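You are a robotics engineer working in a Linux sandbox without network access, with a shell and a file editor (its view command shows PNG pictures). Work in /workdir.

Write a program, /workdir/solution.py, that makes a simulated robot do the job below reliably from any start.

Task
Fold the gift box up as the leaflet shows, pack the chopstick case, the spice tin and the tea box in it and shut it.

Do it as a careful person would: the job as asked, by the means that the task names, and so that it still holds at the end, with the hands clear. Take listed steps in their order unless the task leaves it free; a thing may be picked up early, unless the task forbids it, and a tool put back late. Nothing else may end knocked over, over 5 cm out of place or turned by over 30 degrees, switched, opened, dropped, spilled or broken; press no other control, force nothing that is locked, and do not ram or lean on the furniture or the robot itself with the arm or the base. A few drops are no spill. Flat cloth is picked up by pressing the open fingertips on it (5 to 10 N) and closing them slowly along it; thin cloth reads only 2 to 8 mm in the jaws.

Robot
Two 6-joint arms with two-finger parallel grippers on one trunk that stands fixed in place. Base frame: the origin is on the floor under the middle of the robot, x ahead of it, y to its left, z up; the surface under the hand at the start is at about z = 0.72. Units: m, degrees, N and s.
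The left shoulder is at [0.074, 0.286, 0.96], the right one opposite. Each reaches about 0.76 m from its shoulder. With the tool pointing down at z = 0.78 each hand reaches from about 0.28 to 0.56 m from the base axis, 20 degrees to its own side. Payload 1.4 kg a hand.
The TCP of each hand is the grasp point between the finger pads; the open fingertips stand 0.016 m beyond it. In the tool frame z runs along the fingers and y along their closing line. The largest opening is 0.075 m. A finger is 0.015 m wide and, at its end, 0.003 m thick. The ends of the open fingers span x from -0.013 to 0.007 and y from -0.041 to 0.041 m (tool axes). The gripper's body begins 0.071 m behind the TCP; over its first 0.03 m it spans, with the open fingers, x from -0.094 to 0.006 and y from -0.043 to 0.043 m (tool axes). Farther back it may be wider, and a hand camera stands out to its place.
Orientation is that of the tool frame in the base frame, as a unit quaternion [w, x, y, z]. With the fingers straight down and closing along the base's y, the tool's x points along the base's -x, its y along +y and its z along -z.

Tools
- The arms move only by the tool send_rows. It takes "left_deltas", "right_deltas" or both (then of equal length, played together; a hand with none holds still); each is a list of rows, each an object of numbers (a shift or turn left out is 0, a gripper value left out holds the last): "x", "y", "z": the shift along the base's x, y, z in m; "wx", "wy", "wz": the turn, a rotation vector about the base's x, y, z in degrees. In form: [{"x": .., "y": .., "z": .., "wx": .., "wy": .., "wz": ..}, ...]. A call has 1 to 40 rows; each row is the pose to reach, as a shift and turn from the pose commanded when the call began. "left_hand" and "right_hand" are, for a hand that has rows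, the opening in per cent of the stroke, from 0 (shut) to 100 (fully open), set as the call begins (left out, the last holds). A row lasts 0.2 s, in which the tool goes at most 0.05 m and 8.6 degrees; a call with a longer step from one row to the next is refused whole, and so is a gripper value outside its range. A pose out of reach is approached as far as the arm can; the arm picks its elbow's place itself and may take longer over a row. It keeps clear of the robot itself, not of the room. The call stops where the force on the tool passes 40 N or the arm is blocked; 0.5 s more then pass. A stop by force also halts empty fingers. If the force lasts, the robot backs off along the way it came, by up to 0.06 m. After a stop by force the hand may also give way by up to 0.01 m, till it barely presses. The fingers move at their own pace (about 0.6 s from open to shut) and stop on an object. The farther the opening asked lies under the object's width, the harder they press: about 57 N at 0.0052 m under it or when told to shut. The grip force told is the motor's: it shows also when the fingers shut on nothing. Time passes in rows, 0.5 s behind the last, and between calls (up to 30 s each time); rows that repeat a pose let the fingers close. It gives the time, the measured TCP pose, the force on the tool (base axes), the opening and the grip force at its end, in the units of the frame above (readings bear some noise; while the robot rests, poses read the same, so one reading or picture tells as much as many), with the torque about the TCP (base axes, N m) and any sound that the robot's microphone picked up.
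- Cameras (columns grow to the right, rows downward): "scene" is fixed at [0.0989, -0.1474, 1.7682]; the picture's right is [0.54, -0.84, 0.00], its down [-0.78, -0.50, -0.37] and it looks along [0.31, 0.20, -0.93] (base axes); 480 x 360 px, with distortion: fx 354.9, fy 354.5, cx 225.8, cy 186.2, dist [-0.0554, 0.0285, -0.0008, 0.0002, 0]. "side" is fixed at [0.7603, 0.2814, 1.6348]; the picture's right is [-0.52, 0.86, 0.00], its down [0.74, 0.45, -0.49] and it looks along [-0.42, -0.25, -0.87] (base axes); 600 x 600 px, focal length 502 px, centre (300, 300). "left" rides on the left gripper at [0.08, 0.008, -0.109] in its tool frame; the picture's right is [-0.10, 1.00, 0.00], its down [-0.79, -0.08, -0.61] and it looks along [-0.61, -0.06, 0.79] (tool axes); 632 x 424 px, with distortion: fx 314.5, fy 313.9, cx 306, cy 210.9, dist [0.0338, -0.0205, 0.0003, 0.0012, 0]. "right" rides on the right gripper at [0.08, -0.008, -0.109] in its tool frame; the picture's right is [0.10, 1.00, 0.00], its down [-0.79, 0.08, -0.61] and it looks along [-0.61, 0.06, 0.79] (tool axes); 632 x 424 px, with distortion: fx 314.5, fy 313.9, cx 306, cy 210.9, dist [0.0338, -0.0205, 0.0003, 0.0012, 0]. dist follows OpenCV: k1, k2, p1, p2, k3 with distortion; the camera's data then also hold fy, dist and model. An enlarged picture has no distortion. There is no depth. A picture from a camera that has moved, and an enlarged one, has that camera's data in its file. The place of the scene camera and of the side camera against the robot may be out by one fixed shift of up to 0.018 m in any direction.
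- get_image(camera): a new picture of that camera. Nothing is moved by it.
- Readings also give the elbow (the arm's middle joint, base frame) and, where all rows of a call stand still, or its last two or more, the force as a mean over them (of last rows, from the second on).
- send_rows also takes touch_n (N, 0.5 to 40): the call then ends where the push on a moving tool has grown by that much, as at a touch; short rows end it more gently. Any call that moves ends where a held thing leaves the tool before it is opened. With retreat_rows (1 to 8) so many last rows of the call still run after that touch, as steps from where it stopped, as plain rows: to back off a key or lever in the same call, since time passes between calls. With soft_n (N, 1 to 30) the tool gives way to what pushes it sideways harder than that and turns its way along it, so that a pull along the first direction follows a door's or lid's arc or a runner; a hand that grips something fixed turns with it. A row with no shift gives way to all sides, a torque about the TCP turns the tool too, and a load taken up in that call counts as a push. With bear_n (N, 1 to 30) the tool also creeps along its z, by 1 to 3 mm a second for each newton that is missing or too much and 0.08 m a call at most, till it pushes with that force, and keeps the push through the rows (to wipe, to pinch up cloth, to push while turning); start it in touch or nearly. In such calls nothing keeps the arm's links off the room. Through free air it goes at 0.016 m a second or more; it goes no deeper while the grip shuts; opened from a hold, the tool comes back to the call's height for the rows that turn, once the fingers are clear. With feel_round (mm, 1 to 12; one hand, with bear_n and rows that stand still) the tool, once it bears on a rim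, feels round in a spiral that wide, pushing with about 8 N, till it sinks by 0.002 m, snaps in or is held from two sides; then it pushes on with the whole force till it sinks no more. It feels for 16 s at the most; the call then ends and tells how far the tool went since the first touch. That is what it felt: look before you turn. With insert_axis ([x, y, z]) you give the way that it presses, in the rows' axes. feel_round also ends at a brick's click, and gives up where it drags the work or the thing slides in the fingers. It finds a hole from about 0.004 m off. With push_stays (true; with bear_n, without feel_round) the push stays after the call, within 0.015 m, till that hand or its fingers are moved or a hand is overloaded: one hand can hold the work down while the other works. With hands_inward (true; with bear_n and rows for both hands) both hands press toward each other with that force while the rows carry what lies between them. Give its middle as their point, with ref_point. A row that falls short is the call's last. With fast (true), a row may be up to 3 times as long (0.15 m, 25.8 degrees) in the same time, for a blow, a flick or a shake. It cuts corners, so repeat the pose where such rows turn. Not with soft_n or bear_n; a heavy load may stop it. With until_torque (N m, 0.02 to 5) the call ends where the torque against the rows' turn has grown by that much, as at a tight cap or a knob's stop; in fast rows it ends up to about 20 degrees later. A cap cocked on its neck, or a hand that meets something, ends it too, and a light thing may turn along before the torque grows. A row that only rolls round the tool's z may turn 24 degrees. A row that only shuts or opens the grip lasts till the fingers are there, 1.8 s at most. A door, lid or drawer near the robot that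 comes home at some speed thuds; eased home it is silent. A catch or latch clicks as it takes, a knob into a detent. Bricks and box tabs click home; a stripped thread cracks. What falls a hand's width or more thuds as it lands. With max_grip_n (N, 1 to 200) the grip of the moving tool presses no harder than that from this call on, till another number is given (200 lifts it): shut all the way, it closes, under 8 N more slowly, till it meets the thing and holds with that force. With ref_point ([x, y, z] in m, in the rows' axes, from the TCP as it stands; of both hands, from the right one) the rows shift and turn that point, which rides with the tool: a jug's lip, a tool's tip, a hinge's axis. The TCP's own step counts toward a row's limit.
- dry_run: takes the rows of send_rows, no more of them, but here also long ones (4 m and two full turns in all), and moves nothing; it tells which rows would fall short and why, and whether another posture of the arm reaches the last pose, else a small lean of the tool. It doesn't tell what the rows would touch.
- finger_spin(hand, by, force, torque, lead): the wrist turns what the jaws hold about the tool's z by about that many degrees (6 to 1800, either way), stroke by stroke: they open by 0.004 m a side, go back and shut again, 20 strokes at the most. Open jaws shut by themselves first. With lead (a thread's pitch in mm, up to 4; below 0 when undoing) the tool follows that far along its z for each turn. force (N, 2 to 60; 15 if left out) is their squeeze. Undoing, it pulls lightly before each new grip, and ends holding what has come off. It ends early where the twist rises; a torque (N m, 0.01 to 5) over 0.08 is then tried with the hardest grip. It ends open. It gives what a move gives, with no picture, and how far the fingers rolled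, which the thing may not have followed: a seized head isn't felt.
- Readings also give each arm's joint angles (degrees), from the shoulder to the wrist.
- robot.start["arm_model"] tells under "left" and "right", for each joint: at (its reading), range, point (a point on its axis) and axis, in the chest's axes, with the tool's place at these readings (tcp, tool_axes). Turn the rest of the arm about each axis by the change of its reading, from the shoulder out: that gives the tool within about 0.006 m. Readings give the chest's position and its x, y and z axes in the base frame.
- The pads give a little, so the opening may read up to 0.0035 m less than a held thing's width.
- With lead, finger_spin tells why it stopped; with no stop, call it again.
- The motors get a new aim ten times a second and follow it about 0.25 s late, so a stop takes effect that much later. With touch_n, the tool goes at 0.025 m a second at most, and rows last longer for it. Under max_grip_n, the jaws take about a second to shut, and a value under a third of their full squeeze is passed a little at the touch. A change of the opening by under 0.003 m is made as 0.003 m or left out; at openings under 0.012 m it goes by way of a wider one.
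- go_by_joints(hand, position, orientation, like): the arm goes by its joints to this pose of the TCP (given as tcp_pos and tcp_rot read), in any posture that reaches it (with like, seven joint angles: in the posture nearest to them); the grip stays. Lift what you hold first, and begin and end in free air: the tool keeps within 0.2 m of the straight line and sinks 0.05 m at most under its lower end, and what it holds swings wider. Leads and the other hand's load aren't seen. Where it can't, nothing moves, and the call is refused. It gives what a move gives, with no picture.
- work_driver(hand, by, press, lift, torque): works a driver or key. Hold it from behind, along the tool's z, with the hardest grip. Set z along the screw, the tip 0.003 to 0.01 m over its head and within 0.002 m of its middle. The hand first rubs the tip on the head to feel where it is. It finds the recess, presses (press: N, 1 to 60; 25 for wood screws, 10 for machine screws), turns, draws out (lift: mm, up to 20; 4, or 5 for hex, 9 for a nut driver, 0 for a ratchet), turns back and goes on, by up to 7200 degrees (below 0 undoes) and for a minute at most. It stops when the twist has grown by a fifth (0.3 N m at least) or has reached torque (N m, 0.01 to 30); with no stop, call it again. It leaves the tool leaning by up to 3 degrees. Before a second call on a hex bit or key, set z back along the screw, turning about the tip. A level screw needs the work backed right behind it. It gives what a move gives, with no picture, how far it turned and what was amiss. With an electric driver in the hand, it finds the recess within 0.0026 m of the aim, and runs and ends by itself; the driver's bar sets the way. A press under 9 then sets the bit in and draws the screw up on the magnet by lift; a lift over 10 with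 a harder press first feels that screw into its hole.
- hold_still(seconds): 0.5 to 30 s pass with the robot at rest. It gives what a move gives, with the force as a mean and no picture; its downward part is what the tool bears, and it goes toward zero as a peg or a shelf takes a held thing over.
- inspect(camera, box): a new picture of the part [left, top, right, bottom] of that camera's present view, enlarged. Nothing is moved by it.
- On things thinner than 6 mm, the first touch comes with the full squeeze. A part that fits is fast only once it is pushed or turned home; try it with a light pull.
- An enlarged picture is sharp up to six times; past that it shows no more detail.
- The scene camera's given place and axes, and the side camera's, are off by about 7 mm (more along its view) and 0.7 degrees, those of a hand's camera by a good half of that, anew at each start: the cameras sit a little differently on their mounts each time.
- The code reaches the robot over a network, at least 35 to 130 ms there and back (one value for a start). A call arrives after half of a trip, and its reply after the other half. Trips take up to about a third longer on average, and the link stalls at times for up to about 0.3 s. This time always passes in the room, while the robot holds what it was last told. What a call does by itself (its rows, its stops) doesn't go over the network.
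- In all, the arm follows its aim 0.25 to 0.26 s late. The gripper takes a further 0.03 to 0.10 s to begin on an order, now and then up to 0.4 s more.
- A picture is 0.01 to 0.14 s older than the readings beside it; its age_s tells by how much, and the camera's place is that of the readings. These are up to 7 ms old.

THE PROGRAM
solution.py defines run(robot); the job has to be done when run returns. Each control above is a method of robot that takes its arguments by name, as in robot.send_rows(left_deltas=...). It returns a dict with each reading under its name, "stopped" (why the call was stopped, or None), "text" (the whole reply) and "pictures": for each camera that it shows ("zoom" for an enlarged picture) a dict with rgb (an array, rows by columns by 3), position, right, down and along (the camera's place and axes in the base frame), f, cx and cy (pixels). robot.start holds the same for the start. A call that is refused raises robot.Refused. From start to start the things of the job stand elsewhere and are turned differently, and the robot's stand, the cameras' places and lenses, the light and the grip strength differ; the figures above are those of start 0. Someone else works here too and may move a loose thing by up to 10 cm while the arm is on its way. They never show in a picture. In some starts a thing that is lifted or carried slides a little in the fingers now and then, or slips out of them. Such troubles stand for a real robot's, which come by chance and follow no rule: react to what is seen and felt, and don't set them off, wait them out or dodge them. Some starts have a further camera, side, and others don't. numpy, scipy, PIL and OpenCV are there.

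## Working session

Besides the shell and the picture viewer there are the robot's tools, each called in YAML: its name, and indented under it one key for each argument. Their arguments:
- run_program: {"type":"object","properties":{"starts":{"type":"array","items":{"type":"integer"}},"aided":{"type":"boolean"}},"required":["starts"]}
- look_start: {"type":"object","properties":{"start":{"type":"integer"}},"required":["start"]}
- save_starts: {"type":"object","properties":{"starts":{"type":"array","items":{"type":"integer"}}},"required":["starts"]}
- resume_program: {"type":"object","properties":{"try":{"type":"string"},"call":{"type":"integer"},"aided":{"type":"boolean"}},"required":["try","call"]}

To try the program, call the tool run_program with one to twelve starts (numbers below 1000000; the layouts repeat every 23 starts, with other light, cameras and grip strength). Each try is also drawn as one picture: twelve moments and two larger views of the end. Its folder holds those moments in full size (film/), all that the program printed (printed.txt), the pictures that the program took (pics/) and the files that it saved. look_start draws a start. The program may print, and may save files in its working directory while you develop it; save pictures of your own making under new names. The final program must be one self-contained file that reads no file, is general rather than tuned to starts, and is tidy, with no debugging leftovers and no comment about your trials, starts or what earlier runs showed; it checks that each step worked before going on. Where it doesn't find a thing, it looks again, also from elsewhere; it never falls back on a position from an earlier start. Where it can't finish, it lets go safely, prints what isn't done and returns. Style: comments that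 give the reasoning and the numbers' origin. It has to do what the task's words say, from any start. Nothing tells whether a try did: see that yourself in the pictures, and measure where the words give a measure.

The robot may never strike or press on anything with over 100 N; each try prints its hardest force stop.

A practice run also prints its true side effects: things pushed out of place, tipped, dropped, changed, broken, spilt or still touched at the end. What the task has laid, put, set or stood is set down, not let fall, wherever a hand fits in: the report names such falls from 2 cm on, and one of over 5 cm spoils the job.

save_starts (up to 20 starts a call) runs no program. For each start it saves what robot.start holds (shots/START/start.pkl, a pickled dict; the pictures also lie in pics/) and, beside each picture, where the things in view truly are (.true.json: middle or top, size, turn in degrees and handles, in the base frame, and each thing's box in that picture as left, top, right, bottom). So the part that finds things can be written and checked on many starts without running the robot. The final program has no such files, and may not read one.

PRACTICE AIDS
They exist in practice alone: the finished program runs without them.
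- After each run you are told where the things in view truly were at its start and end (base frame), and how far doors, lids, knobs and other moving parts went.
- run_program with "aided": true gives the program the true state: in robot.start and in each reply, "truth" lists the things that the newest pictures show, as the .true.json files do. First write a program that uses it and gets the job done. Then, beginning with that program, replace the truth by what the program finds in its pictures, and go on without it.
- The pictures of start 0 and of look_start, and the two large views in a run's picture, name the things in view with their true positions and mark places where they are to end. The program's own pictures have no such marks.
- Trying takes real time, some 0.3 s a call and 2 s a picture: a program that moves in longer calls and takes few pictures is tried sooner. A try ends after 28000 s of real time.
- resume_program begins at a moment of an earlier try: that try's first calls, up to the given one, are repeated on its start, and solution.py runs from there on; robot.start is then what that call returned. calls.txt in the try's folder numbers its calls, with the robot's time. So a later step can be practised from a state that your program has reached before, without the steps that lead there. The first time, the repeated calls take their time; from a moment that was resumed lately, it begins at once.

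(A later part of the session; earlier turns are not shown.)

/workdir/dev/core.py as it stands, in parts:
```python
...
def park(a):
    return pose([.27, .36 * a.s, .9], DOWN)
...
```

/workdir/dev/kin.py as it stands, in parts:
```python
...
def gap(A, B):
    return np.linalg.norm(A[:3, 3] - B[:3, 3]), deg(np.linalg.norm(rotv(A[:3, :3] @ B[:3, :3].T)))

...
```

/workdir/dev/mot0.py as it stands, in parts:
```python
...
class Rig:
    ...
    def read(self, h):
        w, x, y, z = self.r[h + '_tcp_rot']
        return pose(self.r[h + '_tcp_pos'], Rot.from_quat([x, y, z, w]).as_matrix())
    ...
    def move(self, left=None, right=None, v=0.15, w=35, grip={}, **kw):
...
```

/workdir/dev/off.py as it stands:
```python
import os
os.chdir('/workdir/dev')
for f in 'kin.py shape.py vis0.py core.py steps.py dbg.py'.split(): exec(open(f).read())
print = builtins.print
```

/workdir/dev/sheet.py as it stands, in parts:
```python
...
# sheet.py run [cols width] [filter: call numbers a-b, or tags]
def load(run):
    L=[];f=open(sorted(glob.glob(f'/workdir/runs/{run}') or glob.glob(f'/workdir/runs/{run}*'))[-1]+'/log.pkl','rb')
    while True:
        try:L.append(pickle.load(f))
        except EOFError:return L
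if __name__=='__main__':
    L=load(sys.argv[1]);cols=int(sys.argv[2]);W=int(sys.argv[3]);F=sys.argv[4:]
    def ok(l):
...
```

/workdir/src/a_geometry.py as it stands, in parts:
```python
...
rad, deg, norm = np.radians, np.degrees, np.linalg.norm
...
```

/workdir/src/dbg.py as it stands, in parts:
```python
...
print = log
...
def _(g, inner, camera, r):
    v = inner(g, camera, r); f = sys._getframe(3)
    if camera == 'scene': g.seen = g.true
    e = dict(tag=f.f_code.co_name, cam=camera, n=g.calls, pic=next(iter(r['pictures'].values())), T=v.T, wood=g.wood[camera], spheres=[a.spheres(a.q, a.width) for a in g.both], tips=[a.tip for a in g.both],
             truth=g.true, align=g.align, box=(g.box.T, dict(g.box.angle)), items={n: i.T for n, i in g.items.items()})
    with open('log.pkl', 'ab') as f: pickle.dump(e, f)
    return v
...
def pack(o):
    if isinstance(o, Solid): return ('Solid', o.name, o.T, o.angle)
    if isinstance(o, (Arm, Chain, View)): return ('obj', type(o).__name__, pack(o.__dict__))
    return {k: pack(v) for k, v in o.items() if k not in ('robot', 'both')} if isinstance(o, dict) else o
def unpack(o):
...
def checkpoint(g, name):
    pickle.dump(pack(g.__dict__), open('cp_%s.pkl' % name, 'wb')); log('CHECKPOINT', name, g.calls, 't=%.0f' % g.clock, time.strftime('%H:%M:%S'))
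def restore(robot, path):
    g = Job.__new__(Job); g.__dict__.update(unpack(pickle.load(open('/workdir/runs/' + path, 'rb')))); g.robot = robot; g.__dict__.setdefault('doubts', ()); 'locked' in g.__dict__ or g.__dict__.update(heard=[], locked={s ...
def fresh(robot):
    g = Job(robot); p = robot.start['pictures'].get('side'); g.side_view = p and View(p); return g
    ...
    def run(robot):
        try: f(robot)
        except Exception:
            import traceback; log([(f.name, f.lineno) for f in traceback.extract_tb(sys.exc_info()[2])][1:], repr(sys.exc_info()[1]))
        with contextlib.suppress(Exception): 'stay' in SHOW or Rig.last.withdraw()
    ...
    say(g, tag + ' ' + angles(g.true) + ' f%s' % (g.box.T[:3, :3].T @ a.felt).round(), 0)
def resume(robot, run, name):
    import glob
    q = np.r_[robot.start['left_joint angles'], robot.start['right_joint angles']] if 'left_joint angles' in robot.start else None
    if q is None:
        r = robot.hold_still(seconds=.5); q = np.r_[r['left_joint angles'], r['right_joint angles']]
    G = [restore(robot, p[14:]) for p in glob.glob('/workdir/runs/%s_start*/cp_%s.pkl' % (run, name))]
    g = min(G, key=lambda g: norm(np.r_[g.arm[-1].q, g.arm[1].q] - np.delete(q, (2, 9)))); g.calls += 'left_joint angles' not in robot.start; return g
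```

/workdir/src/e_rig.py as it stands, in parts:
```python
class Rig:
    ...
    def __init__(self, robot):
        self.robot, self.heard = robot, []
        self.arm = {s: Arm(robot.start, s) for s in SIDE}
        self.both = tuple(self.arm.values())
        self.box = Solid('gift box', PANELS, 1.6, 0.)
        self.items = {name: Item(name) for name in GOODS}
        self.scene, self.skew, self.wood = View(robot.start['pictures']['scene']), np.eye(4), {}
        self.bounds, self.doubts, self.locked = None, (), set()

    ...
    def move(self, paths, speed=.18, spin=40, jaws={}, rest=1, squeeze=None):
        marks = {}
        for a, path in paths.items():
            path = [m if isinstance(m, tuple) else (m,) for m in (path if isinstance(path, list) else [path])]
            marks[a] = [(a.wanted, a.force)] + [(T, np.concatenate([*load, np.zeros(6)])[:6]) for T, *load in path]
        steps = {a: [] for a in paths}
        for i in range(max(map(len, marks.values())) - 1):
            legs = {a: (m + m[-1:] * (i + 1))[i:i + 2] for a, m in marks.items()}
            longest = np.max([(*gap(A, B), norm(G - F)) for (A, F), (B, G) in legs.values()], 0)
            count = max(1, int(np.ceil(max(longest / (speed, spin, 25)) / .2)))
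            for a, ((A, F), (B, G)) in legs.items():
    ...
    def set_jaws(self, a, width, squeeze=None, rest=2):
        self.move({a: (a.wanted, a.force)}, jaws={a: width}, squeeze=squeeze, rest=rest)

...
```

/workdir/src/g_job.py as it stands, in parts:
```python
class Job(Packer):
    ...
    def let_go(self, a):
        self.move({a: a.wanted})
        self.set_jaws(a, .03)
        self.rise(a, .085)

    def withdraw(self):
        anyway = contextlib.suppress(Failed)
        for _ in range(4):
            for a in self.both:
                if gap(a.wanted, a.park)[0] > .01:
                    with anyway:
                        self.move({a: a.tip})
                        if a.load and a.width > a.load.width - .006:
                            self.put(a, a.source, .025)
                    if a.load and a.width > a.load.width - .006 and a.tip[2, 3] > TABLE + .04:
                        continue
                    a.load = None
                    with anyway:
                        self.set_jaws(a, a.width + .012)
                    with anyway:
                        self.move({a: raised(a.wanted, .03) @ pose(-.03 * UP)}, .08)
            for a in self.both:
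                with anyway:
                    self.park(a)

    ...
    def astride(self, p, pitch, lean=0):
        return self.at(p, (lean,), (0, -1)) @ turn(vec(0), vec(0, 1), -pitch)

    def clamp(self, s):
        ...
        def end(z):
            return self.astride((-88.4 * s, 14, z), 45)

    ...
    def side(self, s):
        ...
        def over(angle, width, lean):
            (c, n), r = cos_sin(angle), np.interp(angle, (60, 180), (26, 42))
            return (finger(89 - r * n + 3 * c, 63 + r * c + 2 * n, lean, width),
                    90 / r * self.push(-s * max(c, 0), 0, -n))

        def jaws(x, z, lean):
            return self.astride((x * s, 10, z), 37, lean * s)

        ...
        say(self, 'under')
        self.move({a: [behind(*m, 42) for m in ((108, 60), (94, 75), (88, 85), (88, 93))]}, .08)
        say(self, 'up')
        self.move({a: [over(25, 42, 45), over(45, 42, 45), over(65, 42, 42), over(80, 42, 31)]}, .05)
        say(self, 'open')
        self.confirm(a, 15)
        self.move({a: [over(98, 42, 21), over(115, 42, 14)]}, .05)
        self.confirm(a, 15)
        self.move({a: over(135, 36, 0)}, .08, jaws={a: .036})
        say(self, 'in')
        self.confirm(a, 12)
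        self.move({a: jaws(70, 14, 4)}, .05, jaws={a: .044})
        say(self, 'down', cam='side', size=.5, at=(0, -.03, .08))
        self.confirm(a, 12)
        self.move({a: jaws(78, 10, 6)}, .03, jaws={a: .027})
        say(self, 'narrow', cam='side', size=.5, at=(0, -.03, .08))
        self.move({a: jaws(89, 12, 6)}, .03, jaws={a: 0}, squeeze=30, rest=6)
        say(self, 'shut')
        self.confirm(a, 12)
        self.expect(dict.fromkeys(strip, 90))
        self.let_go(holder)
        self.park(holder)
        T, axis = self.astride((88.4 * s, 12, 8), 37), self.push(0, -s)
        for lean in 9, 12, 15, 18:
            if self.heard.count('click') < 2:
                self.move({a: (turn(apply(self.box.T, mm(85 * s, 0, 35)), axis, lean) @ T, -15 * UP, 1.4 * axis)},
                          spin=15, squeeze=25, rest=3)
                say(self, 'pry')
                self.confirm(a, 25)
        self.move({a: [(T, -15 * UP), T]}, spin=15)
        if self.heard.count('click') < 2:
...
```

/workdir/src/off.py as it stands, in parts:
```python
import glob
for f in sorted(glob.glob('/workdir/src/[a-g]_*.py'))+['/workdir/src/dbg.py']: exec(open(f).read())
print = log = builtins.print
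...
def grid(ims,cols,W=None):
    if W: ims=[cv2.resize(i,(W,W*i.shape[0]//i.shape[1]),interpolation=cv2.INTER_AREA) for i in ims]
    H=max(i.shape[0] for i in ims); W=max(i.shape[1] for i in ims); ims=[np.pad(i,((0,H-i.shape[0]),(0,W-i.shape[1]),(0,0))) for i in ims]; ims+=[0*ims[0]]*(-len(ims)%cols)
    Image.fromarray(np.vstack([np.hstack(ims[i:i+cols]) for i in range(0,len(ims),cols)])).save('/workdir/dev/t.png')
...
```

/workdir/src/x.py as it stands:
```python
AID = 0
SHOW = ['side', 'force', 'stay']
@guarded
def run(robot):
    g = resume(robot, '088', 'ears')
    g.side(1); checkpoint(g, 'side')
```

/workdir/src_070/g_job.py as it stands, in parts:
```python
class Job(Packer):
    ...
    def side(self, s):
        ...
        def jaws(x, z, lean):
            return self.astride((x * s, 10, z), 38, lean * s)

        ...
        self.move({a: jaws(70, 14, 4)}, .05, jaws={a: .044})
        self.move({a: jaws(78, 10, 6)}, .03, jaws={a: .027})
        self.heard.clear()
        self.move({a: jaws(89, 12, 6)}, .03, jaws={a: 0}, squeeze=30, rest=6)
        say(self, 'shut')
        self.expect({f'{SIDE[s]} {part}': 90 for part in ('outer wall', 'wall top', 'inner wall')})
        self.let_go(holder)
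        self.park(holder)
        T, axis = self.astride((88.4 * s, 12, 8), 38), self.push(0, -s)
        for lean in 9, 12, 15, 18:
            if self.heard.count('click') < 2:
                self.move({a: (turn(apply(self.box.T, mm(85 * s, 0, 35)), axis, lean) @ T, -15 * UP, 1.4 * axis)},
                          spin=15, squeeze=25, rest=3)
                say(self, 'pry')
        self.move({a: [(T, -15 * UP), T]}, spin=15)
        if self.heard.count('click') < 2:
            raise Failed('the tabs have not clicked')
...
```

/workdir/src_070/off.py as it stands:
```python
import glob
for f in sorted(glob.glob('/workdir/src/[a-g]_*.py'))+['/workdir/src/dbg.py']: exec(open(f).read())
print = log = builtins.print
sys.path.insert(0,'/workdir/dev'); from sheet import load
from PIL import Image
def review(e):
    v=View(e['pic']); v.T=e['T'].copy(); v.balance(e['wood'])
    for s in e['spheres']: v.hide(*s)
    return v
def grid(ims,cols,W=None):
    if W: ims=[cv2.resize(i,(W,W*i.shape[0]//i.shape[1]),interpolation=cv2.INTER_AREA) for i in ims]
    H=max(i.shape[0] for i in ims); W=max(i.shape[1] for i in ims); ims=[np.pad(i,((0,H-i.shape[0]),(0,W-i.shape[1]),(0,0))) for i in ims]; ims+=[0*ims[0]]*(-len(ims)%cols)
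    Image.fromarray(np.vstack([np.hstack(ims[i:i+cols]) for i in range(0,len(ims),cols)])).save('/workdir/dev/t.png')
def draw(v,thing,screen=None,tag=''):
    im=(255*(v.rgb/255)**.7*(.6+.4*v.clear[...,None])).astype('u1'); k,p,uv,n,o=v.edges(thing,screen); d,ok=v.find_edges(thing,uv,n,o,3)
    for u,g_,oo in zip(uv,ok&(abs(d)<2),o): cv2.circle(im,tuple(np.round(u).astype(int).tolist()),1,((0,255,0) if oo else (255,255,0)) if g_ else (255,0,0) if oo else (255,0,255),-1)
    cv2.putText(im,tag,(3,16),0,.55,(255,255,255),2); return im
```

resume_program:
  try: "088_start39"
  call: 229
  aided: true

```text
start 39: the program ran to its end; ended at 586 s after 49 calls; force stops 0; side effects: none; picture: runs/089_start39/film.png
truly, at the start (base frame, m): gift box middle [0.444, -0.075, 0.721], turned 44.0 degrees; chopstick case middle [0.449, 0.325, 0.728], turned -9.0 degrees; gift box inside top [0.441, -0.072, 0.722], turned 44.0 degrees; spice tin middle [0.435, -0.403, 0.729], turned -22.0 degrees; tea box middle [0.526, -0.336, 0.729], turned -86.0 degrees; gift box lid middle [0.325, 0.05, 0.721], turned to -0.0 degrees (shut 90.0, open 0.0); gift box tuck flap middle [0.268, 0.11, 0.721], turned to -0.0 degrees (shut 90.0, open 0.0); gift box right lid wing middle [0.401, 0.124, 0.721], turned to 0.0 degrees (shut 90.0, open 0.0); gift box back wall middle [0.384, -0.012, 0.721], turned to -0.0 degrees (shut 90.0, open 0.0); gift box left lid wing middle [0.248, -0.022, 0.721], turned to 0.0 degrees (shut 90.0, open 0.0); gift box right back ear middle [0.467, 0.065, 0.721], turned to 0.0 degrees (shut 90.0, open 0.0); gift box left back ear middle [0.303, -0.091, 0.721], turned to 0.0 degrees (shut 90.0, open 0.0); gift box left inner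 wall middle [0.308, -0.205, 0.721], turned to 0.0 degrees (shut 90.0, open 0.0); gift box left wall top middle [0.332, -0.182, 0.721], turned to 0.0 degrees (shut 90.0, open 0.0); gift box left outer wall middle [0.356, -0.159, 0.721], turned to -0.0 degrees (shut 90.0, open 0.0); gift box right outer wall middle [0.533, 0.009, 0.721], turned to -0.0 degrees (shut 90.0, open 0.0)
truly, at the end (base frame, m): gift box middle [0.405, 0.008, 0.721], turned -90.0 degrees; chopstick case middle [0.447, 0.375, 0.728], turned 0.0 degrees; gift box inside top [0.409, 0.008, 0.722], turned -90.0 degrees; spice tin middle [0.435, -0.403, 0.729], turned -22.0 degrees; tea box middle [0.545, -0.366, 0.729], turned 1.0 degrees; gift box left inner wall middle [0.404, 0.196, 0.721], turned to 0.0 degrees (shut 90.0, open 0.0); gift box left wall top middle [0.405, 0.163, 0.721], turned to -0.0 degrees (shut 90.0, open 0.0); gift box left lid wing middle [0.469, 0.114, 0.838], turned to 0.1 degrees (shut 90.0, open 0.0)
truly, parts that move: gift box lid turns from 90 (shut) to 0 (open) degrees: -0 at the start, -25.3 to 9.7 on the way, -10.1 at the end; gift box tuck flap turns from 90 (shut) to 0 (open) degrees: -0 at the start, -0 to 55.2 on the way, 19.8 at the end; gift box right lid wing turns from 90 (shut) to 0 (open) degrees: 0 at the start, -5.8 to 1.5 on the way, 1.4 at the end; gift box back wall turns from 90 (shut) to 0 (open) degrees: -0 at the start, -0 to 141.9 on the way, 90.8 at the end; gift box left lid wing turns from 90 (shut) to 0 (open) degrees: 0 at the start, 0 to 0.1 on the way, 0.1 at the end; gift box right back ear turns from 90 (shut) to 0 (open) degrees: 0 at the start, -5.2 to 163.8 on the way, 89.5 at the end; gift box left back ear turns from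 90 (shut) to 0 (open) degrees: 0 at the start, -5.2 to 159 on the way, 88.1 at the end; gift box left inner wall turns from 90 (shut) to 0 (open) degrees: 0 at the start, 0 to 0 on the way, 0 at the end
```

```bash
cd /workdir; W=290 R=089 src/l locate; python3 dev/sheet.py 089 4 340 in down narrow shut
```

```text
== 089_start39
#241 clamped L [-88 15 10] e[1 2 3] w1 f[-1 -2 5] q[39 35 133 -30 117 27] R [164 107 102] e[4 2 2] f[-1 -4 1] q[1 51 74 53 32 -82]
#249 under L [-87 14 7] e[2 0 0] w1 f[-2 -4 16] q[39 36 133 -30 116 27] R [192 -3 61] e[3 0 -1] w42 f[-1 1 3] q[-3 29 142 -31 50 31] | fw=85 riw=7 row=38 rwt=7 | box 415 9 -90
#251 up L [-87 14 7] e[2 0 0] w1 f[-3 -3 16] q[39 36 133 -30 116 27] R [107 -1 72] e[2 2 -2] w42 f[2 -3 4] q[13 29 141 -36 62 45] | riw=5 rwt=6 | box 415 9 -90
#253 open L [-87 14 7] e[2 0 0] w1 f[-2 -3 16] q[39 36 133 -30 116 27] R [79 -3 57] e[0 0 -3] w42 f[0 -1 -3] q[24 28 134 -23 78 41] | riw=10 rwt=82 | box 415 9 -90
#256 in L [-88 14 6] e[2 0 0] w1 f[-3 -3 15] q[39 36 132 -30 116 27] R [74 1 40] e[-5 4 1] w36 f[2 -3 3] q[36 34 117 3 106 36] | fw=85 riw=34 rwt=98 | box 415 9 -90
#258 down L [-88 14 6] e[2 0 0] w1 f[-2 -4 15] q[39 36 132 -30 116 27] R [72 10 16] e[2 0 2] w44 f[4 -4 4] q[39 40 113 2 112 35] | fw=85 riw=46 rwt=98 | box 415 9 -90
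#260 narrow L [-88 14 6] e[1 0 0] w1 f[-3 -4 15] q[39 36 132 -30 116 27] R [81 12 13] e[3 2 3] w27 f[0 -1 5] q[38 41 113 2 115 35] | fw=85 riw=66 rwt=98 | box 416 10 -89
#262 shut L [-89 14 7] e[1 1 0] w2 f[-4 -4 18] q[39 36 132 -30 116 27] R [87 13 16] e[-2 3 4] w6 f[1 0 0] q[36 39 116 -2 112 34] | riw=103 rwt=78 | box 417 10 -89 tilt 1
#268 pry R [85 18 12] e[-7 6 3] w9 f[2 -2 21] q[37 41 113 1 114 32] | fw=85 lfe=84 lid=-10 riw=97 rwt=84 | box 421 18 -88
!269 heard: click, click
#270 pry R [87 18 12] e[-7 6 2] w11 f[4 -2 19] q[38 42 111 3 116 32] | fw=85 lfe=84 lid=-10 | box 421 18 -88
CHECKPOINT side 278 t=586 16:31:54
```

View /workdir/dev/t.png

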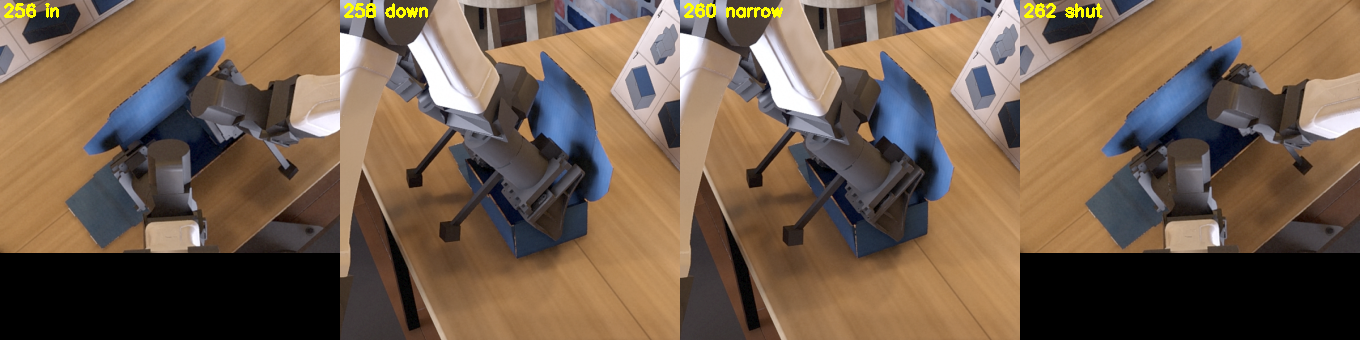

